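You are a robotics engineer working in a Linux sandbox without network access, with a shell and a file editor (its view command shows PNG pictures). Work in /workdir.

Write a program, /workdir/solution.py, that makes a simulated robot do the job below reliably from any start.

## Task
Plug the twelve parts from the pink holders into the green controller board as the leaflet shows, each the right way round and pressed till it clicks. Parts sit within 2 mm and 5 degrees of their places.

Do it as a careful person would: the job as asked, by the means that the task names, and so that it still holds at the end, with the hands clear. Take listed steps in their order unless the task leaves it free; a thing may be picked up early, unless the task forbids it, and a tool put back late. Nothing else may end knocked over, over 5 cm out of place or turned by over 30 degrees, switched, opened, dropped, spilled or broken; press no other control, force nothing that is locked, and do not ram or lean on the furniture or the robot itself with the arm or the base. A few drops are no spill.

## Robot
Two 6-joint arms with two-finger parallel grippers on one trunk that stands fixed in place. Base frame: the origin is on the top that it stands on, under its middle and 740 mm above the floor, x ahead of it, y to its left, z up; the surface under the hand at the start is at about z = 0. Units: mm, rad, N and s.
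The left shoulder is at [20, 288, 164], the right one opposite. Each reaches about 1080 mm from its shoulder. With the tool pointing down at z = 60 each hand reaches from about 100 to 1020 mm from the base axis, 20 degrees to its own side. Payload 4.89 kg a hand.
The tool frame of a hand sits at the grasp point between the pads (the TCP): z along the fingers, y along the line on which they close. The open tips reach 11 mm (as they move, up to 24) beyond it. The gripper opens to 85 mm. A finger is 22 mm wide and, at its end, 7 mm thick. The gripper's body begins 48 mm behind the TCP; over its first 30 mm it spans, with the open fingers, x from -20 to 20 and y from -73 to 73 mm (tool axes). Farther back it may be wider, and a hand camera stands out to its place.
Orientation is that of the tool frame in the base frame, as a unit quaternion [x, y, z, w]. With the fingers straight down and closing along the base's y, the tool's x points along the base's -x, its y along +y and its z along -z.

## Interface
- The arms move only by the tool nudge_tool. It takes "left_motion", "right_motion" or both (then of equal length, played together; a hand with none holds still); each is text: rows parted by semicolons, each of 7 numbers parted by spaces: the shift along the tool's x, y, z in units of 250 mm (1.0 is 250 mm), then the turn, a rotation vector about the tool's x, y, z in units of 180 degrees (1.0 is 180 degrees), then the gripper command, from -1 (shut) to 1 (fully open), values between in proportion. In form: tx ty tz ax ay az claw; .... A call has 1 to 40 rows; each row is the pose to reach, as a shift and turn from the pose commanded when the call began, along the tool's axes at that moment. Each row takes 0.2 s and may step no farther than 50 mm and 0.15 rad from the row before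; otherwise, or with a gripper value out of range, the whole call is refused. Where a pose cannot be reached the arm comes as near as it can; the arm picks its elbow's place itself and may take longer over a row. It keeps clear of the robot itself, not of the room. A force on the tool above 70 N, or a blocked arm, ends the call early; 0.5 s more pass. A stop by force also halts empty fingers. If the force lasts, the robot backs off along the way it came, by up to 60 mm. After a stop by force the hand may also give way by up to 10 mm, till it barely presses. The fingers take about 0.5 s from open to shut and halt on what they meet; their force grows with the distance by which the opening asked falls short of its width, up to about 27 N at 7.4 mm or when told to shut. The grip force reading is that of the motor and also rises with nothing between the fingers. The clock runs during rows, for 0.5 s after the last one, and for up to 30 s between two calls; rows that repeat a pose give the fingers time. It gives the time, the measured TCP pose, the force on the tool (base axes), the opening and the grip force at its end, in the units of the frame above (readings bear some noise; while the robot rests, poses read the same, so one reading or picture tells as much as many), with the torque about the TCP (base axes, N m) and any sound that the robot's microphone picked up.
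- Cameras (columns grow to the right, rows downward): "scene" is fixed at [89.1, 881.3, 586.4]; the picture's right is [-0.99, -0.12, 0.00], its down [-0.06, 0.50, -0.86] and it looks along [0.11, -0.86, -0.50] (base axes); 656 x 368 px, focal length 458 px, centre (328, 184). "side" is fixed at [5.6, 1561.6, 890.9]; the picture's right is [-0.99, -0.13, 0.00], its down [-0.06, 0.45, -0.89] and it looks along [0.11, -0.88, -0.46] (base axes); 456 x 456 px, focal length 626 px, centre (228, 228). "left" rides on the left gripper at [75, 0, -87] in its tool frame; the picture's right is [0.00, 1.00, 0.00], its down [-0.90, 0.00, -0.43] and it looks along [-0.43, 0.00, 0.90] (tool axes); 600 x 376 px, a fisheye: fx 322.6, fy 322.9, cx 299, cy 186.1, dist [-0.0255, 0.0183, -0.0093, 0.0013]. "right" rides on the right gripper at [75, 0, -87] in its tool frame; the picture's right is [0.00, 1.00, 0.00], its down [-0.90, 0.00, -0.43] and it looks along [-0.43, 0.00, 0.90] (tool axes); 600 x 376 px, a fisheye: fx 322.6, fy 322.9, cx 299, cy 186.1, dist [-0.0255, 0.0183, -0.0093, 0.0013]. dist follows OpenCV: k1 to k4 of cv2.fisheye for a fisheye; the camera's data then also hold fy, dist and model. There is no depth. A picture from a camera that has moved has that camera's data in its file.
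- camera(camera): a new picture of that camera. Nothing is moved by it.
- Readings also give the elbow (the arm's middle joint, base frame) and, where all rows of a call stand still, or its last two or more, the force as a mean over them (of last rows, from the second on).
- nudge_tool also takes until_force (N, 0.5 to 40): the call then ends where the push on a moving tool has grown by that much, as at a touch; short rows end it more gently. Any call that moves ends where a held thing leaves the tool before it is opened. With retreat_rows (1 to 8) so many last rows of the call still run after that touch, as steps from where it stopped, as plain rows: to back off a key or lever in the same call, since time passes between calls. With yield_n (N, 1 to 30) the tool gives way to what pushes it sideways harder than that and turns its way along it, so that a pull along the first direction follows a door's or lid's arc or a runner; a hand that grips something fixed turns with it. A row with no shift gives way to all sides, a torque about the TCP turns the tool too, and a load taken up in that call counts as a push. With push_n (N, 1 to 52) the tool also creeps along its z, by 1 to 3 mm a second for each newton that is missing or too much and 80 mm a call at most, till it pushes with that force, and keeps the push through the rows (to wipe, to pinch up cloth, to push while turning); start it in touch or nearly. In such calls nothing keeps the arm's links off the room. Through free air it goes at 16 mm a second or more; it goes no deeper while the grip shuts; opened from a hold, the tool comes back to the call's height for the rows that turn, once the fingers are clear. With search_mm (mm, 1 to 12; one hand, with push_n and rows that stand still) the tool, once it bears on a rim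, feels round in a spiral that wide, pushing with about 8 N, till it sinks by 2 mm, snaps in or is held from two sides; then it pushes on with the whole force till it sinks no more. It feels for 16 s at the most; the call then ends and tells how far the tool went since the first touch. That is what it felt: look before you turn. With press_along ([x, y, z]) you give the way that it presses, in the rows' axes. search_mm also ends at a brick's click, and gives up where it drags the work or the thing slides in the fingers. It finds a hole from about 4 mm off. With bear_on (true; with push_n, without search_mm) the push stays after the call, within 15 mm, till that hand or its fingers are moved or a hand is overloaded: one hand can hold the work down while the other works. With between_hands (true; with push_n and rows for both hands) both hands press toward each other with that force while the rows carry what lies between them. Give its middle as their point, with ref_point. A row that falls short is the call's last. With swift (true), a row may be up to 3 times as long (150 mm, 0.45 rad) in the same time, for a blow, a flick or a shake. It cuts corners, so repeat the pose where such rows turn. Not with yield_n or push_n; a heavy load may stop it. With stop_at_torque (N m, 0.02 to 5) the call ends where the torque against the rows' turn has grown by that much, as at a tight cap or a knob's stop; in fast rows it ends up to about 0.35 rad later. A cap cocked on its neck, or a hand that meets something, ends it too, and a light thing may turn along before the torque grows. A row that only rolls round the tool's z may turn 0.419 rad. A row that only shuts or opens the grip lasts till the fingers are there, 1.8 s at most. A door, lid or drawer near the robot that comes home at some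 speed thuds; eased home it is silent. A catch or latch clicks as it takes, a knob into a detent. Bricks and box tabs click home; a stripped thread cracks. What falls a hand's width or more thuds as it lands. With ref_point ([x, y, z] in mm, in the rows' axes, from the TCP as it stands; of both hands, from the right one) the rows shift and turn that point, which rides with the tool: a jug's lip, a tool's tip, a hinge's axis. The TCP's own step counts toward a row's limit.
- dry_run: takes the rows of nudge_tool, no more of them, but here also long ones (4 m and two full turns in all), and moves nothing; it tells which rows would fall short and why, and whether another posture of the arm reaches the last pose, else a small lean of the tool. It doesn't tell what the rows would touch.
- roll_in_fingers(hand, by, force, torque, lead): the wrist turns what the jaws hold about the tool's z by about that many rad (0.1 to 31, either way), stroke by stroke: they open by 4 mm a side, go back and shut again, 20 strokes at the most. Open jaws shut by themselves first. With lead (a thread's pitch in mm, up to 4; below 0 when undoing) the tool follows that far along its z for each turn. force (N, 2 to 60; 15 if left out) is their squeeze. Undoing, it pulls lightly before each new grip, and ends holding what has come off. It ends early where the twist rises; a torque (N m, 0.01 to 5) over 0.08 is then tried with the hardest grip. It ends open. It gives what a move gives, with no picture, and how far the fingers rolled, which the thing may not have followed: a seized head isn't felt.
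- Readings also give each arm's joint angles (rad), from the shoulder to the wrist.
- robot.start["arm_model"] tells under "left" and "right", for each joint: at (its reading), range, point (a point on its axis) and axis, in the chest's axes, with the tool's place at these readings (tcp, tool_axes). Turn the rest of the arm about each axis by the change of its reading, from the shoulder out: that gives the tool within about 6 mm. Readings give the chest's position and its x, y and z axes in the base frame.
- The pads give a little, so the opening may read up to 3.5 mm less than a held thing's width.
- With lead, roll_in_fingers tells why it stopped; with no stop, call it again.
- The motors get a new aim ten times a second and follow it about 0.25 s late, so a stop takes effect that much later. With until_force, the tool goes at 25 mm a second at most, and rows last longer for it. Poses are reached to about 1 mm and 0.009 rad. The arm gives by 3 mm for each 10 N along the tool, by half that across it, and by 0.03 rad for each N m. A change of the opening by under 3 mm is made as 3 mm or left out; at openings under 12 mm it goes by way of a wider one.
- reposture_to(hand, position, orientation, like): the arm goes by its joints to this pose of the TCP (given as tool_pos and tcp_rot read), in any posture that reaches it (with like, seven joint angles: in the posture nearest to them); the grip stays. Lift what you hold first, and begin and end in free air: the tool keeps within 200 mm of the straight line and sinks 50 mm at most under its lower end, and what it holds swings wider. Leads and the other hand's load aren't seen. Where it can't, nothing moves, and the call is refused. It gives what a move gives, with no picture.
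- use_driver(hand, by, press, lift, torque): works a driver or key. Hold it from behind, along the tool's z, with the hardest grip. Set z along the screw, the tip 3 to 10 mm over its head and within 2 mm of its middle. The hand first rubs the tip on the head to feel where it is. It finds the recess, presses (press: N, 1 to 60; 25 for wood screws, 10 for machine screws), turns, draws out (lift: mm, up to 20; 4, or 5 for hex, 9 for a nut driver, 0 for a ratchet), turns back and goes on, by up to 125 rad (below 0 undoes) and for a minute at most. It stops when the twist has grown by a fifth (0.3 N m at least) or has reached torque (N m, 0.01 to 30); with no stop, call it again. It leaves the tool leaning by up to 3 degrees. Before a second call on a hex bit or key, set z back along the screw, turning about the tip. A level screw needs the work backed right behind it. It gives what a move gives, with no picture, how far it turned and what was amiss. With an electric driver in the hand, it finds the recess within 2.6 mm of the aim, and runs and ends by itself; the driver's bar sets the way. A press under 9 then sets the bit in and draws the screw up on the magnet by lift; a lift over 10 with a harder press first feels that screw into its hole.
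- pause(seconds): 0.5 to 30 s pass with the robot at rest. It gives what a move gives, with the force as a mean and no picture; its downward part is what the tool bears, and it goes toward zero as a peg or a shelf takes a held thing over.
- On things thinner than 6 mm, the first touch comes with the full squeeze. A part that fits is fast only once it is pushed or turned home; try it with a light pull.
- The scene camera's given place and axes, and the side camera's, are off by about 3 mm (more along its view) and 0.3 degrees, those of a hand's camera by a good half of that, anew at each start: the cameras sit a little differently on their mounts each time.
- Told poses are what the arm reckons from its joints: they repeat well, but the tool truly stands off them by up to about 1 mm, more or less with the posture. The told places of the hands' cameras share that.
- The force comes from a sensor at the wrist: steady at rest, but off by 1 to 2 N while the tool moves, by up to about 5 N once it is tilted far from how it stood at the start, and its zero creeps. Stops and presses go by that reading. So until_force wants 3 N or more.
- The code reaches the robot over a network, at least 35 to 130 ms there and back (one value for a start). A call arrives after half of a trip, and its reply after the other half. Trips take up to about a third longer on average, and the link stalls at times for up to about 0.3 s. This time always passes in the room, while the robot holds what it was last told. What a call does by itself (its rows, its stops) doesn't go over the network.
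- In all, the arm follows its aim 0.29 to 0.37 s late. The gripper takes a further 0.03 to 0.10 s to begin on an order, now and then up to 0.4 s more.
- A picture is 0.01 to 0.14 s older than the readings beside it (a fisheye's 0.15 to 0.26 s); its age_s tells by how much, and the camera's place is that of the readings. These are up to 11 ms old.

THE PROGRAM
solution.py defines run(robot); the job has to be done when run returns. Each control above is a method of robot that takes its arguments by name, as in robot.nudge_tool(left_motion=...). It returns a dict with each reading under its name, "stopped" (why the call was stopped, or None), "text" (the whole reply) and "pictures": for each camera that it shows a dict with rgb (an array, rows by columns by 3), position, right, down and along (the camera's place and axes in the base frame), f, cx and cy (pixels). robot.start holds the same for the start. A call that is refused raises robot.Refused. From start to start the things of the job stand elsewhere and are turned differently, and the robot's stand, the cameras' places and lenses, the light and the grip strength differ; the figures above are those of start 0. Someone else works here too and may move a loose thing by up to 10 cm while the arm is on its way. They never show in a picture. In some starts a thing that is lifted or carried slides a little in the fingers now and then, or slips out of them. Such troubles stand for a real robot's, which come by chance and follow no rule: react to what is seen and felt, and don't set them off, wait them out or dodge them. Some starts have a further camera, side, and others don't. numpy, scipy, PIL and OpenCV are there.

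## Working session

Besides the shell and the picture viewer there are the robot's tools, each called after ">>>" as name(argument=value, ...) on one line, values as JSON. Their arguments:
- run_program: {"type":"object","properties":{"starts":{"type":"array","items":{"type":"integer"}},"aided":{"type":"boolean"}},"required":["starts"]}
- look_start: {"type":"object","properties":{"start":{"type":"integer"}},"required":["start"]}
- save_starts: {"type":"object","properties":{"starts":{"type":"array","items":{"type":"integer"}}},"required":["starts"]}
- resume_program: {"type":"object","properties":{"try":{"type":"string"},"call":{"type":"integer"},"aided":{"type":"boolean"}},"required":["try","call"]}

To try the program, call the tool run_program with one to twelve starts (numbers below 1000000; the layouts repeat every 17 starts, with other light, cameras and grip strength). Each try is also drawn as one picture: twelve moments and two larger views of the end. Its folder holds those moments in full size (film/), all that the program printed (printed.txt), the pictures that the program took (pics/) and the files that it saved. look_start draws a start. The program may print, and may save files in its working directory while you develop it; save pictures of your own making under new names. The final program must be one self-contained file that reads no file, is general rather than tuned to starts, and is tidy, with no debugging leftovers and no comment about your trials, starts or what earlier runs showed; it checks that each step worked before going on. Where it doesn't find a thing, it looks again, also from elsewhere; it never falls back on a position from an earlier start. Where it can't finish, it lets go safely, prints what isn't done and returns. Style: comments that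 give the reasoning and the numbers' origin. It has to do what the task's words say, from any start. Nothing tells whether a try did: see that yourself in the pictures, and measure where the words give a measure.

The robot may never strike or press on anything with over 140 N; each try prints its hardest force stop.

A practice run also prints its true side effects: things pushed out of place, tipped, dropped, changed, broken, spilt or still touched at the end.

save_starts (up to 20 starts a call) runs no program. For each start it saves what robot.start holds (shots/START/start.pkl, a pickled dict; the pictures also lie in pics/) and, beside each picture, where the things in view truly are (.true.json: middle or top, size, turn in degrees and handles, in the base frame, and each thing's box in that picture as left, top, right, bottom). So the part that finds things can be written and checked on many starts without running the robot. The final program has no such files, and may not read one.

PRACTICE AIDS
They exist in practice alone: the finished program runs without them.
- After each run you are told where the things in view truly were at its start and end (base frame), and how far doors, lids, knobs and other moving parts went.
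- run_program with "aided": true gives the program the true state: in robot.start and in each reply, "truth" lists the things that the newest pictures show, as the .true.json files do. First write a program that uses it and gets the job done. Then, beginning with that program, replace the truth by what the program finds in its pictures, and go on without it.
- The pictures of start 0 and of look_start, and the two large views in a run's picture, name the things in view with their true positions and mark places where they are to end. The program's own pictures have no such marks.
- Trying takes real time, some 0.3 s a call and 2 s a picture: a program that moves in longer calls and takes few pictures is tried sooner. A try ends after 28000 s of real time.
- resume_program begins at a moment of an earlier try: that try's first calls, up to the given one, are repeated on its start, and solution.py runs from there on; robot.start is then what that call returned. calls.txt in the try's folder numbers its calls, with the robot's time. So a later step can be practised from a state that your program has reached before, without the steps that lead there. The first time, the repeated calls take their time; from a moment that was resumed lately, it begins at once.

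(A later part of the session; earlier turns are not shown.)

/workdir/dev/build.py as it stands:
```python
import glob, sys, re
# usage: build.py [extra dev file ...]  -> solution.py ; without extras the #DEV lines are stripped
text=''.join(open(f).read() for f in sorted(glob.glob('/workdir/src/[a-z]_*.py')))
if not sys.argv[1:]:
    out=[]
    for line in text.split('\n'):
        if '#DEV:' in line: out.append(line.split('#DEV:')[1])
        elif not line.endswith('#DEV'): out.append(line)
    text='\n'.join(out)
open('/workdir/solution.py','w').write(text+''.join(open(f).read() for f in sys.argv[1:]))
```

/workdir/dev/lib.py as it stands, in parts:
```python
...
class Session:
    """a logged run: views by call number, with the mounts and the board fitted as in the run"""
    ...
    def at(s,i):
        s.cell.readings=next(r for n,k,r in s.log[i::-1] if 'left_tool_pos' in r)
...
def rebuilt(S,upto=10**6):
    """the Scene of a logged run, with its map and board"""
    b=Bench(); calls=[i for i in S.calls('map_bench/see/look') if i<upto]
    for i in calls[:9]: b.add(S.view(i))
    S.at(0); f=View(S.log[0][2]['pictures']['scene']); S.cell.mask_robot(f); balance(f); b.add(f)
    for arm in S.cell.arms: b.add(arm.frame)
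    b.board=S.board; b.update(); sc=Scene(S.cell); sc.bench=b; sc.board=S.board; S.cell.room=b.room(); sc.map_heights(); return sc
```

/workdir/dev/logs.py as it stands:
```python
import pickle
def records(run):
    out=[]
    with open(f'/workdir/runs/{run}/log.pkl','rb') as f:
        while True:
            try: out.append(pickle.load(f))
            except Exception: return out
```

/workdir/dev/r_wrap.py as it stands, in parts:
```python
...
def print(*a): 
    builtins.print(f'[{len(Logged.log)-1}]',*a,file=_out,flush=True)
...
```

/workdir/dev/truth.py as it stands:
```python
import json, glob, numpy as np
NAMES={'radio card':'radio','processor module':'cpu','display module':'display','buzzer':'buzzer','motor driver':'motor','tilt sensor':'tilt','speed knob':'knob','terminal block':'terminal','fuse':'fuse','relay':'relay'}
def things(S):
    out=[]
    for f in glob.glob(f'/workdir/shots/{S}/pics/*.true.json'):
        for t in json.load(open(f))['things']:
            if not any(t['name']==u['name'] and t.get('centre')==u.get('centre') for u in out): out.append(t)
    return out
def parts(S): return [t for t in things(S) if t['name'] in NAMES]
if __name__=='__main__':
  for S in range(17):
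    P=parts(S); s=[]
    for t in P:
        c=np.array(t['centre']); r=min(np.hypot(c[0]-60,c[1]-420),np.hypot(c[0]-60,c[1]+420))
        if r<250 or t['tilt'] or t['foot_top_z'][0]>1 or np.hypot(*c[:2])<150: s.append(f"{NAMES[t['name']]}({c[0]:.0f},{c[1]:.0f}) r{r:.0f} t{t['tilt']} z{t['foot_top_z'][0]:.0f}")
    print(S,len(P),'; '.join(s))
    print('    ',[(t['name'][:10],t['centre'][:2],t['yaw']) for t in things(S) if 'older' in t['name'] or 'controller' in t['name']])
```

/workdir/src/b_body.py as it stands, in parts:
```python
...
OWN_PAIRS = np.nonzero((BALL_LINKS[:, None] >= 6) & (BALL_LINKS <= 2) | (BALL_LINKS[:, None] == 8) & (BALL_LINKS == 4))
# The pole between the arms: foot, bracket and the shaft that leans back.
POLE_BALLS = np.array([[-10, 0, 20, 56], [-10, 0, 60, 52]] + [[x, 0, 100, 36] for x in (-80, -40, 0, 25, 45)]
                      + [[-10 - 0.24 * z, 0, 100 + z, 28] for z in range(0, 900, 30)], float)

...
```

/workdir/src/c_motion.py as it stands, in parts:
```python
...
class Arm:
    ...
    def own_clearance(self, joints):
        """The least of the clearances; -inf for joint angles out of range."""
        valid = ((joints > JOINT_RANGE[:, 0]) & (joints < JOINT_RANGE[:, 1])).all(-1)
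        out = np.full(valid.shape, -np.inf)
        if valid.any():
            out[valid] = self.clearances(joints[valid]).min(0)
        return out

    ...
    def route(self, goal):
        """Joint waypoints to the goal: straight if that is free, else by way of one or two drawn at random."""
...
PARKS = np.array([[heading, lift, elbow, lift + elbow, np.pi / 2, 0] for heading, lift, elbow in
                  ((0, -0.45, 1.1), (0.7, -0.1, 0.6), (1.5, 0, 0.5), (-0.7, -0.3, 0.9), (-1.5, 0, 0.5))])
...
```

```bash
cd /workdir; python - <<'E'
import re
p='src/b_body.py'; s=open(p).read()
old='''# The pole between the arms: foot, bracket and the shaft that leans back.
POLE_BALLS = np.array([[-10, 0, 20, 56], [-10, 0, 60, 52]] + [[x, 0, 100, 36] for x in (-80, -40, 0, 25, 45)]
                      + [[-10 - 0.24 * z, 0, 100 + z, 28] for z in range(0, 900, 30)], float)'''
new='''# The pole between the arms: foot, bracket, the shaft that leans back, and the camera head on top of it.
POLE_BALLS = np.array([[-10, 0, 20, 56], [-10, 0, 60, 52]] + [[x, 0, 100, 36] for x in (-80, -40, 0, 25, 45)]
                      + [[-10 - 0.24 * z, 0, 100 + z, 28] for z in range(0, 900, 30)] + [[-145, 0, 870, 80]], float)'''
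assert old in s; open(p,'w').write(s.replace(old,new))
E
awk -F'[][]' '$2>=345 && $2<=380' runs/025_start109/out.txt | cut -c1-200; echo; awk -F'[][]' '$2>=400 && $2<=445' runs/025_start113/out.txt | cut -c1-200;  echo; awk -F'[][]' '$2>=435 && $2<=560' runs/024_start104/out.txt | cut -c1-200
```

```text
[346] ('terminal', -87, -47) 761.4
[352]    examine terminal n2 [169.4 292.2   9.7] yaw -161 z 0.98 c 0.45 lead 0.17
[352]    move right cost 1.8 plugs True width 24.0 play 5.0 lean 0 tilt 10 goal tilt 0 [262.  -3.  13.]
[355]    hover 0.32 [-0.06 -0.48 -0.08  0.03 -0.15  0.83]
[357]    down [ 0.11 -0.45 -0.46  0.    0.   -0.  ] None
[358]    gap 26.6 of 24.0 force [-0.7  0.   1.3] 24.9
[358]    recover from: the fingers stand 27 mm apart, which is not the terminal
[360] TROUBLE the fingers stand 27 mm apart, which is not the terminal
[367]    examine terminal n2 [169.7 288.6  10.9] yaw -145 z 1.00 c 0.44 lead 0.15
[367]    move right cost 4.0 plugs True width 24.0 play 5.0 lean 8 tilt 8 goal tilt 8 [262.  -3.  13.]
[372]    hover 0.53 [-0.07 -0.79 -0.   -0.    0.   -1.43]
[374]    down [-0.14 -0.11 -0.1  -0.   -0.01 -0.  ] None
[375]    gap 24.1 of 24.0 force [-0.8 -0.4  2.1] 24.7
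[379]    held 0.30 slid 0.0 [ 1.09 -0.03  0.  ] [ 0.  -2.7  0. ]
[379]    board 0.57 [ 0.  -0.3  0.   0.   0.   0. ]
[380]    aim [ 0.4  -0.46  8.6 ]

[401]    down [-0.41 -0.15  0.29  0.   -0.   -0.  ] None
[402]    gap 15.2 of 15.0 force [0.3 0.1 0.6] 37.7
[407]    held 0.23 slid 0.8 [1.45 0.73 0.78] [ 0.  -3.9 -0. ]
[407]    board 0.42 [-0.02 -0.06 -0.    0.    0.   -0.  ]
[408]    aim [-0.5   0.2   8.48]
[409]    push [-0.2  -1.4   3.48] [0.6 1.4 2.6] None [[-0.1, -1.1, 0.6]] it sank and bears again, or is held from two sides; the comm
[409]    recover from: the terminal doesn't go in
[413]    held 0.29 slid 0.0 [-1.01 -0.08 -0.  ] [ 0.  -0.3 -0. ]
[415]    set down [-0.3 -0.2  2. ] [ 0.6 -0.2  0.9]
[418] TROUBLE the terminal doesn't go in
[423]    examine terminal n2 [ 436.4 -359.3   10.9] yaw 179 z 1.00 c 0.33 lead 0.00
[426]    examine terminal n3 [ 436.4 -360.3   10.9] yaw -1 z 1.00 c 0.42 lead 0.06
[429]    examine terminal n4 [ 436.5 -360.3   10.9] yaw -0 z 1.00 c 0.43 lead 0.08
[429]    move left cost 1.3 plugs True width 15.0 play 5.0 lean 0 tilt 0 goal tilt 0 [213. -27.  14.]
[433]    hover 0.44 [-0.04 -0.47 -0.    0.    0.   -0.77]
[435]    down [-0.03 -0.    0.29 -0.    0.01 -0.  ] None
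[436]    gap 15.2 of 15.0 force [1.3 0.  0.1] 37.6
[442]    held 0.27 slid 0.0 [-1.25 -0.03  0.  ] [0.  0.1 0. ]
[442]    board 0.74 [-0.38 -0.08  0.    0.    0.   -0.  ]
[443]    aim [ 0.42 -0.52  9.37]
[444]    push [-0.18  0.48  0.37] [1.1 0.  1.4] snap [[-0.8, 1.0, -5.5]] it sank and bears again, or is held from two sides; the comm

[438]    examine fuse n2 [ 490.6 -327.3   13.3] yaw 111 z 1.00 c 0.35 lead 0.13
[438]    move left cost 10.8 plugs True width 9.0 play 5.0 lean 30 tilt 30 goal tilt 30 [ 264. -461.   13.]
[443]    hover 0.44 [ 1.17 -0.53 -0.   -0.   -0.    0.86]
[445]    down [ 0.16  0.21  0.12 -0.   -0.   -0.  ] None
[446]    gap 9.2 of 9.0 force [ 0.6 -0.7 -0.6] 25.0
[449]    STOPPED stopped in row 3 (left hand): the held thing left the tool; the commanded pose is now the measured one
[449]    recover from: the fingers stand 0 mm apart, which is not the fuse
[451] TROUBLE the fingers stand 0 mm apart, which is not the fuse
[460]    found fuse [ 253. -487.   19.] 0.34 in 3
[465]    examine fuse n2 [ 252.7 -486.6   19.5] yaw -169 z -0.20 c 0.45 lead 0.19
[467]    examine fuse n3 [ 252.7 -486.6   19.8] yaw -169 z -0.20 c 0.44 lead 0.17
[467]    move right cost 22.2 plugs False width 28.8 play 5.0 lean 75 tilt 27 goal tilt 15 [ 443. -231.    5.]
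[472]    hover 0.47 [ 0.33 -0.11  0.51  0.    0.08  0.02]
[474]    down [-0.36 -0.1   0.03 -0.    0.    0.  ] None
[475]    gap 28.9 of 28.8 force [-1.8 -1.  -0.4] 24.5
[481]    held 0.31 slid 0.7 [1.52 0.64 0.87] [-0.  -0.3 -0. ]
[483]    set down [ 0.  -0.1  1.5] [-0.8 -0.6 -0.2]
[490]    examine fuse n2 [ 452.  -225.3    4.5] yaw -60 z 0.00 c 0.49 lead 0.18
[493]    examine fuse n3 [ 452.2 -225.3    4.5] yaw -59 z -0.00 c 0.45 lead 0.17
[493]    move right cost 14.9 plugs True width 28.8 play 5.0 lean 30 tilt 60 goal tilt 30 [ 264. -461.   13.]
[497]    hover 0.47 [ 0.35 -0.   -0.11 -0.   -0.04 -0.  ]
[500]    down [ 0.15  0.45 -0.59  0.   -0.    0.01] None
[501]    gap 28.9 of 28.8 force [ 0.2 -0.3  0.3] 24.7
[506]    held 0.19 slid 0.0 [0.96 0.63 0.  ] [-0.  -1.3 -0. ]
[506]    board 0.74 [-0.02  0.38 -0.    0.    0.   -0.  ]
[507]    aim [ 0.01  0.12 10.06]
[508]    push [ 1.31  0.02 -5.34] [-0.3 -0.8  2.8] snap [[1.9, 0.2, -11.9]]  it sank and bears again, or is held from two sides; the com
[510] ('relay', 29, -47) 1168.7
[515]    examine relay n2 [ 250.9 -712.9   24.3] yaw 131 z 1.00 c 0.54 lead 0.11
[515]    move right cost 1.9 plugs True width 17.0 play 5.0 lean 8 tilt 8 goal tilt 8 [ 264. -519.   14.]
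[518]    hover 0.68 [ 0.03 -0.34  0.   -0.    0.    0.86]
[520]    down [ 0.07 -0.62  0.33 -0.   -0.   -0.  ] None
[521]    gap 17.3 of 17.0 force [-1.3 -0.1  0. ] 24.9
[526]    held 0.24 slid 0.0 [ 0.72 -0.62  0.  ] [0.  0.1 0. ]
[526]    board 0.52 [ 0.06 -0.19 -0.    0.    0.   -0.  ]
[527]    aim [-0.36  0.07  8.93]
[528]    push [-0.06  0.37 -0.97] [-1.7 -0.8  1.2] snap [[0.1, 0.0, -6.7]]  it sank and bears again, or is held from two sides; the com
[530] ('terminal', -87, -47) 1207.2
[536]    examine terminal n2 [ 173.  -495.    10.9] yaw 61 z 1.00 c 0.38 lead 0.10
[536]    move right cost 8.8 plugs False width 24.0 play 5.0 lean 30 tilt 30 goal tilt 30 [ 454. -224.    0.]
[540]    hover 0.45 [ 0.02 -0.29  0.    0.    0.    0.29]
[542]    down [-0.19 -0.03 -0.22 -0.    0.    0.  ] None
[543]    gap 24.1 of 24.0 force [-1.9 -0.6 -0.6] 24.8
[547]    held 0.38 slid 0.0 [ 1.12 -0.27 -0.  ] [-0.  -1.5  0. ]
[549]    set down [ 0.1 -0.2  0.7] [-0.4  0.   0.4]
[556]    examine terminal n2 [ 339.5 -635.7   12. ] yaw -100 z 0.00 c 0.33 lead 0.13
[558]    examine terminal n3 [ 339.7 -635.7   12. ] yaw -100 z 0.00 c 0.27 lead 0.15
[558]    move right cost 10.4 plugs False width 15.0 play 5.0 lean 60 tilt 30 goal tilt 60 [ 138. -752.    0.]
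```

```bash
cd /workdir; python dev/build.py && python dev/lint.py; python dev/build.py dev/r_wrap.py; cat > /tmp/t3.py <<'E'
import sys; sys.path.insert(0,'/workdir/dev')
from lib import *
S=Session('025_start113'); sc=rebuilt(S); S.at(226)
L,R=S.cell.arms
print(R.own_clearance(PARKS),L.own_clearance(PARKS))
goal=np.array([0.94,0.64,1.43,2.06,1.57,-1.06])
t=time.time(); print(R.route(goal),time.time()-t)
S2=Session('025_start112'); sc=rebuilt(S2); S2.at(226); L,R=S2.cell.arms
for g in ([1.08,0.45,1.71,2.16,1.57,1.83],[1.08,0.45,1.71,2.16,1.57,1.83-3.14]):
    t=time.time(); print(R.route(np.array(g)),time.time()-t)
E
python /tmp/t3.py
```

```text
[  43.91   44.32   22.7    -4.62 -226.64] [43.91 52.   22.7  52.   52.  ]
[array([ 1.28,  0.15,  0.82,  1.09,  1.55, -0.42]), array([ 1.26,  0.4 ,  1.2 ,  1.34,  1.51, -0.55]), array([ 1.  ,  0.5 ,  1.24,  1.77,  1.62, -0.83]), array([ 0.94,  0.64,  1.43,  2.06,  1.57, -1.06])] 0.16663789749145508
[array([1.39, 0.08, 0.62, 0.71, 1.57, 0.16]), array([1.34, 0.09, 0.92, 1.13, 1.55, 0.58]), array([1.08, 0.45, 1.71, 2.16, 1.57, 1.83])] 0.06241440773010254
[array([ 1.37,  0.05,  0.64,  0.7 ,  1.57, -0.22]), array([ 1.4 ,  0.09,  0.83,  1.05,  1.61, -0.38]), array([ 1.25,  0.32,  1.3 ,  1.53,  1.53, -0.86]), array([ 1.08,  0.45,  1.71,  2.16,  1.57, -1.31])] 0.06429028511047363
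```

>>> run_program(starts=[114,115,116,117,118,119])

```text
start 114: the program crashed; ended at 1792 s after 766 calls; force stops 38, the hardest at 119 N; side effects: omni board was pushed out of place; omni leaflet was pushed out of place; omni upper was pushed out of place; picture: runs/026_start114/film.png
truly, at the start (base frame, mm): radio card middle [143.0, 290.0, 10.0], turned -122.0 degrees; processor module middle [392.0, 361.0, 8.0], turned -158.0 degrees; display module middle [179.0, -70.0, 10.0], turned -176.0 degrees; buzzer middle [194.0, -2.0, 12.0], turned -73.0 degrees; motor driver middle [382.0, 195.0, 12.0], turned 3.0 degrees; tilt sensor middle [171.0, 374.0, 8.0], turned 90.0 degrees; speed knob middle [285.0, -201.0, 19.0], turned -175.0 degrees; motor driver middle [428.0, -215.0, 12.0], turned -126.0 degrees; terminal block middle [427.0, 109.0, 11.0], turned 41.0 degrees; fuse middle [201.0, 92.0, 5.0], turned -34.0 degrees; relay middle [275.0, -282.0, 24.0], turned 179.0 degrees; terminal block middle [146.0, -264.0, 11.0], turned 139.0 degrees; controller leaflet middle [586.0, 83.0, 133.0], turned -85.0 degrees; omni wheel leaflet middle [604.0, 720.0, 133.0], turned -90.0 degrees; roller middle [378.0, 480.0, 22.0], turned 0.0 degrees; roller middle [378.0, 540.0, 22.0], turned 0.0 degrees
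truly, at the end (base frame, mm): radio card middle [363.0, 97.0, 23.0], turned -90.0 degrees; processor module middle [363.0, 39.0, 22.0], turned -90.0 degrees; display module middle [363.0, -19.0, 24.0], turned -90.0 degrees; buzzer middle [511.0, -391.0, 12.0], turned -1.0 degrees; motor driver middle [382.0, 195.0, 12.0], turned 3.0 degrees; tilt sensor middle [171.0, 374.0, 8.0], turned 90.0 degrees; speed knob middle [285.0, -201.0, 19.0], turned -175.0 degrees; motor driver middle [428.0, -215.0, 12.0], turned -126.0 degrees; terminal block middle [427.0, 109.0, 11.0], turned 41.0 degrees; fuse middle [201.0, 92.0, 5.0], turned -34.0 degrees; relay middle [275.0, -282.0, 24.0], turned 179.0 degrees; terminal block middle [146.0, -264.0, 11.0], turned 139.0 degrees; module holder middle [286.0, -256.0, 8.0], turned -86.0 degrees
watchdog

start 115: the program ran to its end; ended at 1136 s after 507 calls; force stops 0; side effects: none; picture: runs/026_start115/film.png
truly, at the start (base frame, mm): radio card middle [375.0, 289.0, 10.0], turned -86.0 degrees; processor module middle [304.0, 339.0, 8.0], turned 172.0 degrees; display module middle [247.0, -351.0, 20.0], turned 77.0 degrees; buzzer middle [264.0, -437.0, 10.0], turned 19.0 degrees; motor driver middle [248.0, 352.0, 12.0], turned -40.0 degrees; tilt sensor middle [130.0, 104.0, 8.0], turned 49.0 degrees; speed knob middle [90.0, -229.0, 9.0], turned 33.0 degrees; motor driver middle [364.0, -241.0, 12.0], turned -178.0 degrees; terminal block middle [71.0, 129.0, 11.0], turned -117.0 degrees; fuse middle [377.0, 143.0, 13.0], turned -119.0 degrees; relay middle [151.0, -174.0, 14.0], turned 61.0 degrees; terminal block middle [379.0, -317.0, 11.0], turned 27.0 degrees; controller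 leaflet middle [538.0, 30.0, 133.0], turned -100.0 degrees; module holder middle [245.0, 210.0, 8.0], turned -90.0 degrees
truly, at the end (base frame, mm): radio card middle [313.0, 47.0, 23.0], turned -90.0 degrees; processor module middle [313.0, -11.0, 22.0], turned -90.0 degrees; display module middle [313.0, -69.0, 24.0], turned -90.0 degrees; buzzer middle [313.0, -127.0, 24.0], turned -92.0 degrees; motor driver middle [263.0, -127.0, 26.0], turned -90.0 degrees; tilt sensor middle [263.0, -11.0, 22.0], turned -90.0 degrees; speed knob middle [263.0, -69.0, 29.0], turned -90.0 degrees; motor driver middle [263.0, 47.0, 26.0], turned -90.0 degrees; terminal block middle [213.0, 47.0, 24.0], turned -90.0 degrees; fuse middle [213.0, -11.0, 27.0], turned -90.0 degrees; relay middle [213.0, -69.0, 28.0], turned -90.0 degrees; terminal block middle [213.0, -127.0, 24.0], turned -90.0 degrees

start 116: the program crashed; ended at 1867 s after 786 calls; force stops 0; side effects: none; picture: runs/026_start116/film.png
truly, at the start (base frame, mm): radio card middle [214.0, -68.0, 10.0], turned 0.0 degrees; processor module middle [74.0, 231.0, 8.0], turned 164.0 degrees; display module middle [123.0, -131.0, 10.0], turned 27.0 degrees; buzzer middle [195.0, -284.0, 10.0], turned -117.0 degrees; motor driver middle [335.0, -233.0, 15.0], turned 146.0 degrees; tilt sensor middle [417.0, 72.0, 8.0], turned 37.0 degrees; speed knob middle [241.0, -374.0, 19.0], turned 13.0 degrees; motor driver middle [231.0, -484.0, 12.0], turned 121.0 degrees; terminal block middle [436.0, -17.0, 11.0], turned 174.0 degrees; fuse middle [389.0, 237.0, 13.0], turned -125.0 degrees; relay middle [392.0, -322.0, 14.0], turned -78.0 degrees; terminal block middle [163.0,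 48.0, 11.0], turned -1.0 degrees; controller leaflet middle [570.0, -167.0, 133.0], turned -89.0 degrees; module holder middle [295.0, 160.0, 8.0], turned -90.0 degrees; module holder middle [295.0, -340.0, 8.0], turned -90.0 degrees
truly, at the end (base frame, mm): radio card middle [363.0, -3.0, 23.0], turned -90.0 degrees; processor module middle [363.0, -61.0, 22.0], turned -90.0 degrees; display module middle [363.0, -119.0, 24.0], turned -90.0 degrees; buzzer middle [603.0, -26.0, 15.0], turned 99.0 degrees; motor driver middle [313.0, -3.0, 26.0], turned -91.0 degrees; tilt sensor middle [313.0, -61.0, 22.0], turned -90.0 degrees; speed knob middle [313.0, -119.0, 29.0], turned -90.0 degrees; motor driver middle [313.0, -177.0, 26.0], turned -90.0 degrees; terminal block middle [263.0, -177.0, 24.0], turned -90.0 degrees; fuse middle [263.0, -61.0, 27.0], turned 90.0 degrees; relay middle [263.0, -119.0, 28.0], turned -90.0 degrees; terminal block middle [263.0, -3.0, 24.0], turned -90.0 degrees; roller middle [378.0, 440.0, 22.0], turned 0.0 degrees; roller middle [378.0, 500.0, 22.0], turned 0.0 degrees; roller middle [378.0, 380.0, 22.0], turned 0.0 degrees; roller middle [332.0, 440.0, 22.0], turned 0.0 degrees
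watchdog

start 117: the program ran to its end; ended at 812 s after 356 calls; force stops 0; side effects: none; picture: runs/026_start117/film.png
truly, at the start (base frame, mm): radio card middle [255.0, 390.0, 10.0], turned -129.0 degrees; processor module middle [118.0, 67.0, 8.0], turned -33.0 degrees; display module middle [75.0, -135.0, 10.0], turned -25.0 degrees; buzzer middle [350.0, -269.0, 20.0], turned 179.0 degrees; motor driver middle [420.0, 26.0, 12.0], turned 28.0 degrees; tilt sensor middle [386.0, 221.0, 8.0], turned 82.0 degrees; speed knob middle [164.0, -109.0, 9.0], turned 142.0 degrees; motor driver middle [424.0, -23.0, 12.0], turned -57.0 degrees; terminal block middle [439.0, 181.0, 11.0], turned 8.0 degrees; fuse middle [150.0, 4.0, 13.0], turned -148.0 degrees; relay middle [445.0, -243.0, 9.0], turned -73.0 degrees; terminal block middle [173.0, -244.0, 11.0], turned 111.0 degrees; controller leaflet middle [588.0, 87.0, 133.0], turned -86.0 degrees; module holder middle [295.0, 260.0, 8.0], turned -90.0 degrees; roller middle [378.0, 480.0, 22.0], turned 0.0 degrees; roller middle [332.0, 480.0, 22.0], turned 0.0 degrees
truly, at the end (base frame, mm): radio card middle [363.0, 97.0, 23.0], turned -90.0 degrees; processor module middle [363.0, 39.0, 22.0], turned -90.0 degrees; display module middle [363.0, -19.0, 24.0], turned -90.0 degrees; buzzer middle [363.0, -77.0, 24.0], turned -90.0 degrees; motor driver middle [313.0, 97.0, 26.0], turned -90.0 degrees; tilt sensor middle [313.0, 39.0, 22.0], turned -90.0 degrees; speed knob middle [313.0, -19.0, 29.0], turned -90.0 degrees; motor driver middle [313.0, -77.0, 26.0], turned -90.0 degrees; terminal block middle [263.0, 97.0, 24.0], turned -90.0 degrees; fuse middle [263.0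, 39.0, 27.0], turned 90.0 degrees; relay middle [263.0, -19.0, 28.0], turned -90.0 degrees; terminal block middle [263.0, -77.0, 24.0], turned -90.0 degrees

start 118: the program ran to its end; ended at 1076 s after 453 calls; force stops 0; side effects: none; picture: runs/026_start118/film.png
truly, at the start (base frame, mm): radio card middle [413.0, -63.0, 10.0], turned 69.0 degrees; processor module middle [319.0, 106.0, 12.0], turned 178.0 degrees; display module middle [180.0, -3.0, 10.0], turned -12.0 degrees; buzzer middle [439.0, -277.0, 12.0], turned 109.0 degrees; motor driver middle [169.0, 307.0, 12.0], turned -92.0 degrees; tilt sensor middle [413.0, 220.0, 8.0], turned 23.0 degrees; speed knob middle [427.0, -121.0, 11.0], turned -93.0 degrees; motor driver middle [279.0, -352.0, 22.0], turned -91.0 degrees; terminal block middle [250.0, 131.0, 21.0], turned 32.0 degrees; fuse middle [265.0, 345.0, 13.0], turned 147.0 degrees; relay middle [167.0, -129.0, 14.0], turned 40.0 degrees; terminal block middle [140.0, -190.0, 11.0], turned 94.0 degrees; controller leaflet middle [563.0, -5.0, 133.0], turned -94.0 degrees; module holder middle [302.0, 205.0, 8.0], turned -94.0 degrees; module holder middle [285.0, -331.0, 8.0], turned -86.0 degrees; roller middle [378.0, 430.0, 22.0], turned 0.0 degrees
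truly, at the end (base frame, mm): radio card middle [363.0, 47.0, 23.0], turned -90.0 degrees; processor module middle [363.0, -11.0, 22.0], turned -90.0 degrees; display module middle [363.0, -69.0, 24.0], turned -90.0 degrees; buzzer middle [363.0, -127.0, 24.0], turned -91.0 degrees; motor driver middle [313.0, 47.0, 26.0], turned -90.0 degrees; tilt sensor middle [313.0, -11.0, 22.0], turned -90.0 degrees; speed knob middle [313.0, -69.0, 29.0], turned -91.0 degrees; motor driver middle [313.0, -127.0, 26.0], turned -90.0 degrees; terminal block middle [263.0, 47.0, 24.0], turned -90.0 degrees; fuse middle [263.0, -11.0, 27.0], turned 91.0 degrees; relay middle [263.0, -69.0, 28.0], turned -90.0 degrees; terminal block middle [263.0, -127.0, 24.0], turned -90.0 degrees

start 119: the program ran to its end; ended at 828 s after 368 calls; force stops 0; side effects: none; picture: runs/026_start119/film.png
truly, at the start (base frame, mm): radio card middle [94.0, 92.0, 10.0], turned 60.0 degrees; processor module middle [334.0, 376.0, 8.0], turned -174.0 degrees; display module middle [209.0, -319.0, 20.0], turned 59.0 degrees; buzzer middle [215.0, -405.0, 10.0], turned -5.0 degrees; motor driver middle [269.0, 373.0, 11.0], turned -63.0 degrees; tilt sensor middle [54.0, 240.0, 8.0], turned -51.0 degrees; speed knob middle [375.0, -39.0, 9.0], turned 118.0 degrees; motor driver middle [195.0, -134.0, 12.0], turned 77.0 degrees; terminal block middle [145.0, 23.0, 11.0], turned 123.0 degrees; fuse middle [369.0, 156.0, 13.0], turned -177.0 degrees; relay middle [130.0, -201.0, 24.0], turned -113.0 degrees; terminal block middle [368.0, 48.0, 11.0], turned 24.0 degrees; controller leaflet middle [525.0, 47.0, 133.0], turned -96.0 degrees; module holder middle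 [245.0, 260.0, 8.0], turned -90.0 degrees
truly, at the end (base frame, mm): radio card middle [313.0, 97.0, 23.0], turned -90.0 degrees; processor module middle [313.0, 39.0, 22.0], turned -90.0 degrees; display module middle [313.0, -19.0, 24.0], turned -90.0 degrees; buzzer middle [313.0, -77.0, 24.0], turned -92.0 degrees; motor driver middle [263.0, -77.0, 26.0], turned -90.0 degrees; tilt sensor middle [263.0, 39.0, 22.0], turned -90.0 degrees; speed knob middle [263.0, -19.0, 29.0], turned -90.0 degrees; motor driver middle [263.0, 97.0, 26.0], turned -90.0 degrees; terminal block middle [213.0, 97.0, 24.0], turned -90.0 degrees; fuse middle [213.0, 39.0, 27.0], turned -89.0 degrees; relay middle [213.0, -19.0, 28.0], turned -89.0 degrees; terminal block middle [213.0, -77.0, 24.0], turned -90.0 degrees
```

```bash
cd /workdir; awk -F'[][]' '$2>=105' runs/026_start114/out.txt | cut -c1-220 | head -150
```

```text
[107]    examine display n2 [570.3 656.   22. ] yaw 1 z 0.79 c 0.09 lead 0.00
[107]    found display [526. 634.  21.] 0.10 in 3
[111]    examine display n2 [568.4 615.8  21.2] yaw -81 z 0.28 c 0.04 lead 0.02
[128]    found display [359. 548.  13.] 0.30 in 8
[133]    examine display n2 [357.1 539.5  14.1] yaw -87 z -0.94 c 0.01 lead 0.01
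[133]    found display [363. 609.  14.] 0.26 in 8
[138]    examine display n2 [355.9 597.4  10. ] yaw 88 z 1.00 c 0.00 lead 0.05
[138]    found display [586. 616.  25.] 0.23 in 8
[143]    examine display n2 [577.7 606.4  30.3] yaw 72 z -0.10 c 0.09 lead 0.01
[163]    see: the right hand stopped 5 mm short (None)
[180]    STOPPED stopped in row 11 (left hand): the arm was blocked; the commanded pose is now the measured one
[180]    see: the left hand stopped 114 mm short (stopped in row 11 (left hand): the arm was blocked; the commanded pose is now the measured one)
[182]    STOPPED stopped in row 18 (right hand): the arm was blocked (hand on something outside); the commanded pose is now the measured one
[182]    see: the right hand stopped 126 mm short (stopped in row 18 (right hand): the arm was blocked (hand on something outside); the commanded pose is now the measured one)
[184]    see: the left hand stopped 4 mm short (None)
[185]    see: the left hand stopped 14 mm short (None)
[186]    STOPPED stopped in row 4 (left hand): the force on the tool passed its limit at 73 N (the readings are from after the stop); the commanded pose is now the measured one
[186]    see: the left hand stopped 244 mm short (stopped in row 4 (left hand): the force on the tool passed its limit at 73 N (the readings are from after the stop); the commanded pose is now the measured one)
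[187]    see: the left hand stopped 7 mm short (None)
[200]    STOPPED stopped in row 6 (right hand): the arm was blocked; the commanded pose is now the measured one
[200]    see: the right hand stopped 452 mm short (stopped in row 6 (right hand): the arm was blocked; the commanded pose is now the measured one)
[201]    STOPPED stopped in row 3 (right hand): the arm was blocked (forearm on something outside); the commanded pose is now the measured one
[201]    see: the right hand stopped 446 mm short (stopped in row 3 (right hand): the arm was blocked (forearm on something outside); the commanded pose is now the measured one)
[202]    STOPPED stopped in row 3 (right hand): the arm was blocked (forearm on something outside); the commanded pose is now the measured one
[202]    see: the right hand stopped 433 mm short (stopped in row 3 (right hand): the arm was blocked (forearm on something outside); the commanded pose is now the measured one)
[203]    STOPPED stopped in row 3 (right hand): the arm was blocked (forearm on something outside); the commanded pose is now the measured one
[203]    see: the right hand stopped 411 mm short (stopped in row 3 (right hand): the arm was blocked (forearm on something outside); the commanded pose is now the measured one)
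[204]    STOPPED stopped in row 3 (right hand): the arm was blocked; the commanded pose is now the measured one
[204]    see: the right hand stopped 256 mm short (stopped in row 3 (right hand): the arm was blocked; the commanded pose is now the measured one)
[205]    STOPPED stopped in row 2 (right hand): the arm was blocked (forearm on something outside); the commanded pose is now the measured one
[205]    see: the right hand stopped 305 mm short (stopped in row 2 (right hand): the arm was blocked (forearm on something outside); the commanded pose is now the measured one)
[206]    STOPPED stopped in row 3 (right hand): the arm was blocked (forearm on something outside); the commanded pose is now the measured one
[206]    see: the right hand stopped 296 mm short (stopped in row 3 (right hand): the arm was blocked (forearm on something outside); the commanded pose is now the measured one)
[207]    STOPPED stopped in row 3 (right hand): the arm was blocked (forearm on something outside); the commanded pose is now the measured one
[207]    see: the right hand stopped 259 mm short (stopped in row 3 (right hand): the arm was blocked (forearm on something outside); the commanded pose is now the measured one)
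[208]    STOPPED stopped in row 3 (right hand): the arm was blocked (forearm on something outside); the commanded pose is now the measured one
[208]    see: the right hand stopped 187 mm short (stopped in row 3 (right hand): the arm was blocked (forearm on something outside); the commanded pose is now the measured one)
[209]    STOPPED stopped in row 2 (right hand): the arm was blocked (forearm on something outside); the commanded pose is now the measured one
[209]    see: the right hand stopped 174 mm short (stopped in row 2 (right hand): the arm was blocked (forearm on something outside); the commanded pose is now the measured one)
[210]    STOPPED stopped in row 3 (right hand): the arm was blocked (forearm on something outside); the commanded pose is now the measured one
[210]    see: the right hand stopped 225 mm short (stopped in row 3 (right hand): the arm was blocked (forearm on something outside); the commanded pose is now the measured one)
[213]    STOPPED stopped in row 4 (right hand): the arm was blocked (forearm on something outside); the commanded pose is now the measured one
[213]    see: the right hand stopped 107 mm short (stopped in row 4 (right hand): the arm was blocked (forearm on something outside); the commanded pose is now the measured one)
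[214]    STOPPED stopped in row 5 (right hand): the arm was blocked; the commanded pose is now the measured one
[214]    see: the right hand stopped 163 mm short (stopped in row 5 (right hand): the arm was blocked; the commanded pose is now the measured one)
[215]    STOPPED stopped in row 3 (right hand): the arm was blocked; the commanded pose is now the measured one
[215]    see: the right hand stopped 127 mm short (stopped in row 3 (right hand): the arm was blocked; the commanded pose is now the measured one)
[216]    STOPPED stopped in row 2 (right hand): the arm was blocked (forearm on something outside); the commanded pose is now the measured one
[216]    see: the right hand stopped 229 mm short (stopped in row 2 (right hand): the arm was blocked (forearm on something outside); the commanded pose is now the measured one)
[216]    found display [243. 869.  13.] 0.22 in 20
[222]    examine display n2 [229.7 884.6  10.6] yaw 91 z -0.94 c 0.05 lead 0.09
[222]    found display [412. 860.  16.] 0.12 in 20
[227]    examine display n2 [437.  878.2  19.7] yaw 174 z 0.75 c 0.05 lead 0.06
[227]    found in 20
[227] TROUBLE no display to be seen
[233]    found in 3
[249]    found display [180. -70.  10.] 0.47 in 8
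[253]    examine display n2 [180.8 -69.4  10. ] yaw -176 z 1.00 c 0.53 lead 0.10
[253]    move right cost 2.1 plugs True width 26.0 play 5.0 lean 0 tilt 0 goal tilt 0 [364. -19.  13.]
[258]    hover 0.65 [ 0.65  1.92  0.   -0.    0.   -0.43]
[260]    down [-0.17 -0.05  0.22 -0.    0.01 -0.  ] None
[261]    gap 26.0 of 26.0 force [1.5 0.3 1.3] 35.8
[267]    held 0.42 slid 0.0 [-1.14  2.07  0.  ] [0. 2. 0.]
[267]    board 0.47 [ 0.61  1.22 -0.    0.    0.    0.  ]
[268]    aim [-0.51  0.31  9.08]
[269]    push [ 0.09 -0.49 -0.12] [1.3 0.3 1.6] snap [[-0.3, -0.8, -5.6]]  it sank and bears again, or is held from two sides; the com
[271] ('buzzer', 87, 53) 675.5
[276]    examine buzzer n2 [196.2  -2.3  12.2] yaw -74 z -0.05 c 0.11 lead 0.22
[285]    found in 3
[302]    found in 8
[337]    see: the right hand stopped 5 mm short (None)
[338]    see: the right hand stopped 1 mm short (None)
[343]    STOPPED stopped in row 6 (right hand): the arm was blocked (forearm on something outside); the commanded pose is now the measured one
[343]    see: the right hand stopped 240 mm short (stopped in row 6 (right hand): the arm was blocked (forearm on something outside); the commanded pose is now the measured one)
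[352]    STOPPED stopped in row 10 (right hand): the force on the tool passed its limit at 70 N (the readings are from after the stop); the commanded pose is now the measured one
[352]    see: the right hand stopped 176 mm short (stopped in row 10 (right hand): the force on the tool passed its limit at 70 N (the readings are from after the stop); the commanded pose is now the measured one)
[353]    STOPPED stopped in row 3 (right hand): the arm was blocked; the commanded pose is now the measured one
[353]    see: the right hand stopped 546 mm short (stopped in row 3 (right hand): the arm was blocked; the commanded pose is now the measured one)
[354]    STOPPED stopped in row 3 (right hand): the arm was blocked; the commanded pose is now the measured one
[354]    see: the right hand stopped 624 mm short (stopped in row 3 (right hand): the arm was blocked; the commanded pose is now the measured one)
[356]    STOPPED stopped in row 6 (right hand): the arm was blocked; the commanded pose is now the measured one
[356]    see: the right hand stopped 336 mm short (stopped in row 6 (right hand): the arm was blocked; the commanded pose is now the measured one)
[357]    STOPPED stopped in row 15 (right hand): the force on the tool passed its limit at 70 N (the readings are from after the stop); the commanded pose is now the measured one
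[357]    see: the right hand stopped 284 mm short (stopped in row 15 (right hand): the force on the tool passed its limit at 70 N (the readings are from after the stop); the commanded pose is now the measured one)
[358]    STOPPED stopped in row 2 (right hand): the force on the tool passed its limit at 70 N (the readings are from after the stop); the commanded pose is now the measured one
[358]    see: the right hand stopped 257 mm short (stopped in row 2 (right hand): the force on the tool passed its limit at 70 N (the readings are from after the stop); the commanded pose is now the measured one)
[359]    STOPPED stopped in row 3 (right hand): the force on the tool passed its limit at 90 N (the readings are from after the stop); the commanded pose is now the measured one
[359]    see: the right hand stopped 276 mm short (stopped in row 3 (right hand): the force on the tool passed its limit at 90 N (the readings are from after the stop); the commanded pose is now the measured one)
[360]    STOPPED stopped in row 3 (right hand): the force on the tool passed its limit at 106 N (the readings are from after the stop); the commanded pose is now the measured one
[360]    see: the right hand stopped 229 mm short (stopped in row 3 (right hand): the force on the tool passed its limit at 106 N (the readings are from after the stop); the commanded pose is now the measured one)
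[361]    STOPPED stopped in row 3 (right hand): the force on the tool passed its limit at 106 N (the readings are from after the stop); the commanded pose is now the measured one
[361]    see: the right hand stopped 150 mm short (stopped in row 3 (right hand): the force on the tool passed its limit at 106 N (the readings are from after the stop); the commanded pose is now the measured one)
[362]    STOPPED stopped in row 3 (right hand): the force on the tool passed its limit at 82 N (the readings are from after the stop); the commanded pose is now the measured one
[362]    see: the right hand stopped 98 mm short (stopped in row 3 (right hand): the force on the tool passed its limit at 82 N (the readings are from after the stop); the commanded pose is now the measured one)
[363]    STOPPED stopped in row 3 (right hand): the force on the tool passed its limit at 80 N (the readings are from after the stop); the commanded pose is now the measured one
[363]    see: the right hand stopped 149 mm short (stopped in row 3 (right hand): the force on the tool passed its limit at 80 N (the readings are from after the stop); the commanded pose is now the measured one)
[364]    STOPPED stopped in row 3 (right hand): the force on the tool passed its limit at 104 N (the readings are from after the stop); the commanded pose is now the measured one
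[364]    see: the right hand stopped 163 mm short (stopped in row 3 (right hand): the force on the tool passed its limit at 104 N (the readings are from after the stop); the commanded pose is now the measured one)
[365]    STOPPED stopped in row 2 (right hand): the force on the tool passed its limit at 70 N (the readings are from after the stop); the commanded pose is now the measured one
[365]    see: the right hand stopped 123 mm short (stopped in row 2 (right hand): the force on the tool passed its limit at 70 N (the readings are from after the stop); the commanded pose is now the measured one)
[366]    STOPPED stopped in row 11 (right hand): the force on the tool passed its limit at 70 N (the readings are from after the stop); the commanded pose is now the measured one
[366]    see: the right hand stopped 30 mm short (stopped in row 11 (right hand): the force on the tool passed its limit at 70 N (the readings are from after the stop); the commanded pose is now the measured one)
[369]    STOPPED stopped in row 12 (right hand): the arm was blocked (forearm on something outside); the commanded pose is now the measured one
[369]    see: the right hand stopped 59 mm short (stopped in row 12 (right hand): the arm was blocked (forearm on something outside); the commanded pose is now the measured one)
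[371]    found buzzer [420. 860.  19.] 0.11 in 21
[378]    examine buzzer n2 [434.2 877.3  21.5] yaw -97 z -0.65 c 0.03 lead 0.03
[378]    found in 21
[378] TROUBLE no buzzer to be seen
[384]    found buzzer [600. 585.  11.] 0.31 in 3
[385]    STOPPED stopped in row 18 (left hand): the force on the tool passed its limit at 87 N (the readings are from after the stop); the commanded pose is now the measured one
[385]    see: the left hand stopped 86 mm short (stopped in row 18 (left hand): the force on the tool passed its limit at 87 N (the readings are from after the stop); the commanded pose is now the measured one)
[386]    STOPPED stopped in row 4 (left hand): the force on the tool passed its limit at 77 N (the readings are from after the stop); the commanded pose is now the measured one
[386]    see: the left hand stopped 122 mm short (stopped in row 4 (left hand): the force on the tool passed its limit at 77 N (the readings are from after the stop); the commanded pose is now the measured one)
[387]    STOPPED stopped in row 3 (left hand): the force on the tool passed its limit at 119 N (the readings are from after the stop); the commanded pose is now the measured one
[387]    see: the left hand stopped 78 mm short (stopped in row 3 (left hand): the force on the tool passed its limit at 119 N (the readings are from after the stop); the commanded pose is now the measured one)
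[388]    STOPPED stopped in row 3 (left hand): the force on the tool passed its limit at 98 N (the readings are from after the stop); the commanded pose is now the measured one
[388]    see: the left hand stopped 84 mm short (stopped in row 3 (left hand): the force on the tool passed its limit at 98 N (the readings are from after the stop); the commanded pose is now the measured one)
[389]    STOPPED stopped in row 3 (left hand): the force on the tool passed its limit at 70 N (the readings are from after the stop); the commanded pose is now the measured one
[389]    see: the left hand stopped 77 mm short (stopped in row 3 (left hand): the force on the tool passed its limit at 70 N (the readings are from after the stop); the commanded pose is now the measured one)
[390]    STOPPED stopped in row 3 (left hand): the force on the tool passed its limit at 81 N (the readings are from after the stop); the commanded pose is now the measured one
[390]    see: the left hand stopped 91 mm short (stopped in row 3 (left hand): the force on the tool passed its limit at 81 N (the readings are from after the stop); the commanded pose is now the measured one)
[391]    STOPPED stopped in row 3 (left hand): the force on the tool passed its limit at 70 N (the readings are from after the stop); the commanded pose is now the measured one
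[391]    see: the left hand stopped 105 mm short (stopped in row 3 (left hand): the force on the tool passed its limit at 70 N (the readings are from after the stop); the commanded pose is now the measured one)
[392]    STOPPED stopped in row 3 (left hand): the force on the tool passed its limit at 104 N (the readings are from after the stop); the commanded pose is now the measured one
[392]    see: the left hand stopped 151 mm short (stopped in row 3 (left hand): the force on the tool passed its limit at 104 N (the readings are from after the stop); the commanded pose is now the measured one)
[393]    STOPPED stopped in row 5 (left hand): the force on the tool passed its limit at 70 N (the readings are from after the stop); the commanded pose is now the measured one
[393]    see: the left hand stopped 126 mm short (stopped in row 5 (left hand): the force on the tool passed its limit at 70 N (the readings are from after the stop); the commanded pose is now the measured one)
[394]    STOPPED stopped in row 4 (left hand): the force on the tool passed its limit at 76 N (the readings are from after the stop); the commanded pose is now the measured one
[394]    see: the left hand stopped 99 mm short (stopped in row 4 (left hand): the force on the tool passed its limit at 76 N (the readings are from after the stop); the commanded pose is now the measured one)
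[395]    STOPPED stopped in row 4 (left hand): the force on the tool passed its limit at 77 N (the readings are from after the stop); the commanded pose is now the measured one
[395]    see: the left hand stopped 113 mm short (stopped in row 4 (left hand): the force on the tool passed its limit at 77 N (the readings are from after the stop); the commanded pose is now the measured one)
[396]    STOPPED stopped in row 9 (left hand): the force on the tool passed its limit at 76 N (the readings are from after the stop); the commanded pose is now the measured one
[396]    see: the left hand stopped 76 mm short (stopped in row 9 (left hand): the force on the tool passed its limit at 76 N (the readings are from after the stop); the commanded pose is now the measured one)
[397]    STOPPED stopped in row 3 (left hand): the force on the tool passed its limit at 70 N (the readings are from after the stop); the commanded pose is now the measured one
[397]    see: the left hand stopped 62 mm short (stopped in row 3 (left hand): the force on the tool passed its limit at 70 N (the readings are from after the stop); the commanded pose is now the measured one)
[398]    STOPPED stopped in row 12 (left hand): the force on the tool passed its limit at 88 N (the readings are from after the stop); the commanded pose is now the measured one
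[398]    see: the left hand stopped 36 mm short (stopped in row 12 (left hand): the force on the tool passed its limit at 88 N (the readings are from after the stop); the commanded pose is now the measured one)
[399]    see: the left hand stopped 5 mm short (None)
[403]    examine buzzer n2 [606.4 597.3  16.8] yaw 79 z -0.42 c 0.00 lead 0.00
[403]    found buzzer [577. 598.  23.] 0.21 in 3
[407]    examine buzzer n2 [552.2 606.8  13.9] yaw 83 z -0.29 c 0.00 lead 0.01
[407]    found in 3
[408]    see: the left hand stopped 6 mm short (None)
[424]    found buzzer [195.  -2.  11.] 0.36 in 8
[429]    examine buzzer n2 [194.8  -1.8  12.1] yaw 113 z -0.04 c 0.36 lead 0.23
[431]    examine buzzer n3 [194.9  -1.9  11.5] yaw -73 z -0.04 c 0.38 lead 0.24
[431]    move left cost 16.8 plugs False width 24.0 play 5.0 lean 105 tilt 16 goal tilt 15 [ 510. -378.   12.]
[435]    hover 0.41 [ 0.28 -0.07 -0.41  0.19  0.99 -0.04]
[437]    down [ 0.2  -0.47  0.19  0.    0.01 -0.  ] None
[438]    gap 23.9 of 24.0 force [1.2 1.4 0.7] 36.1
```

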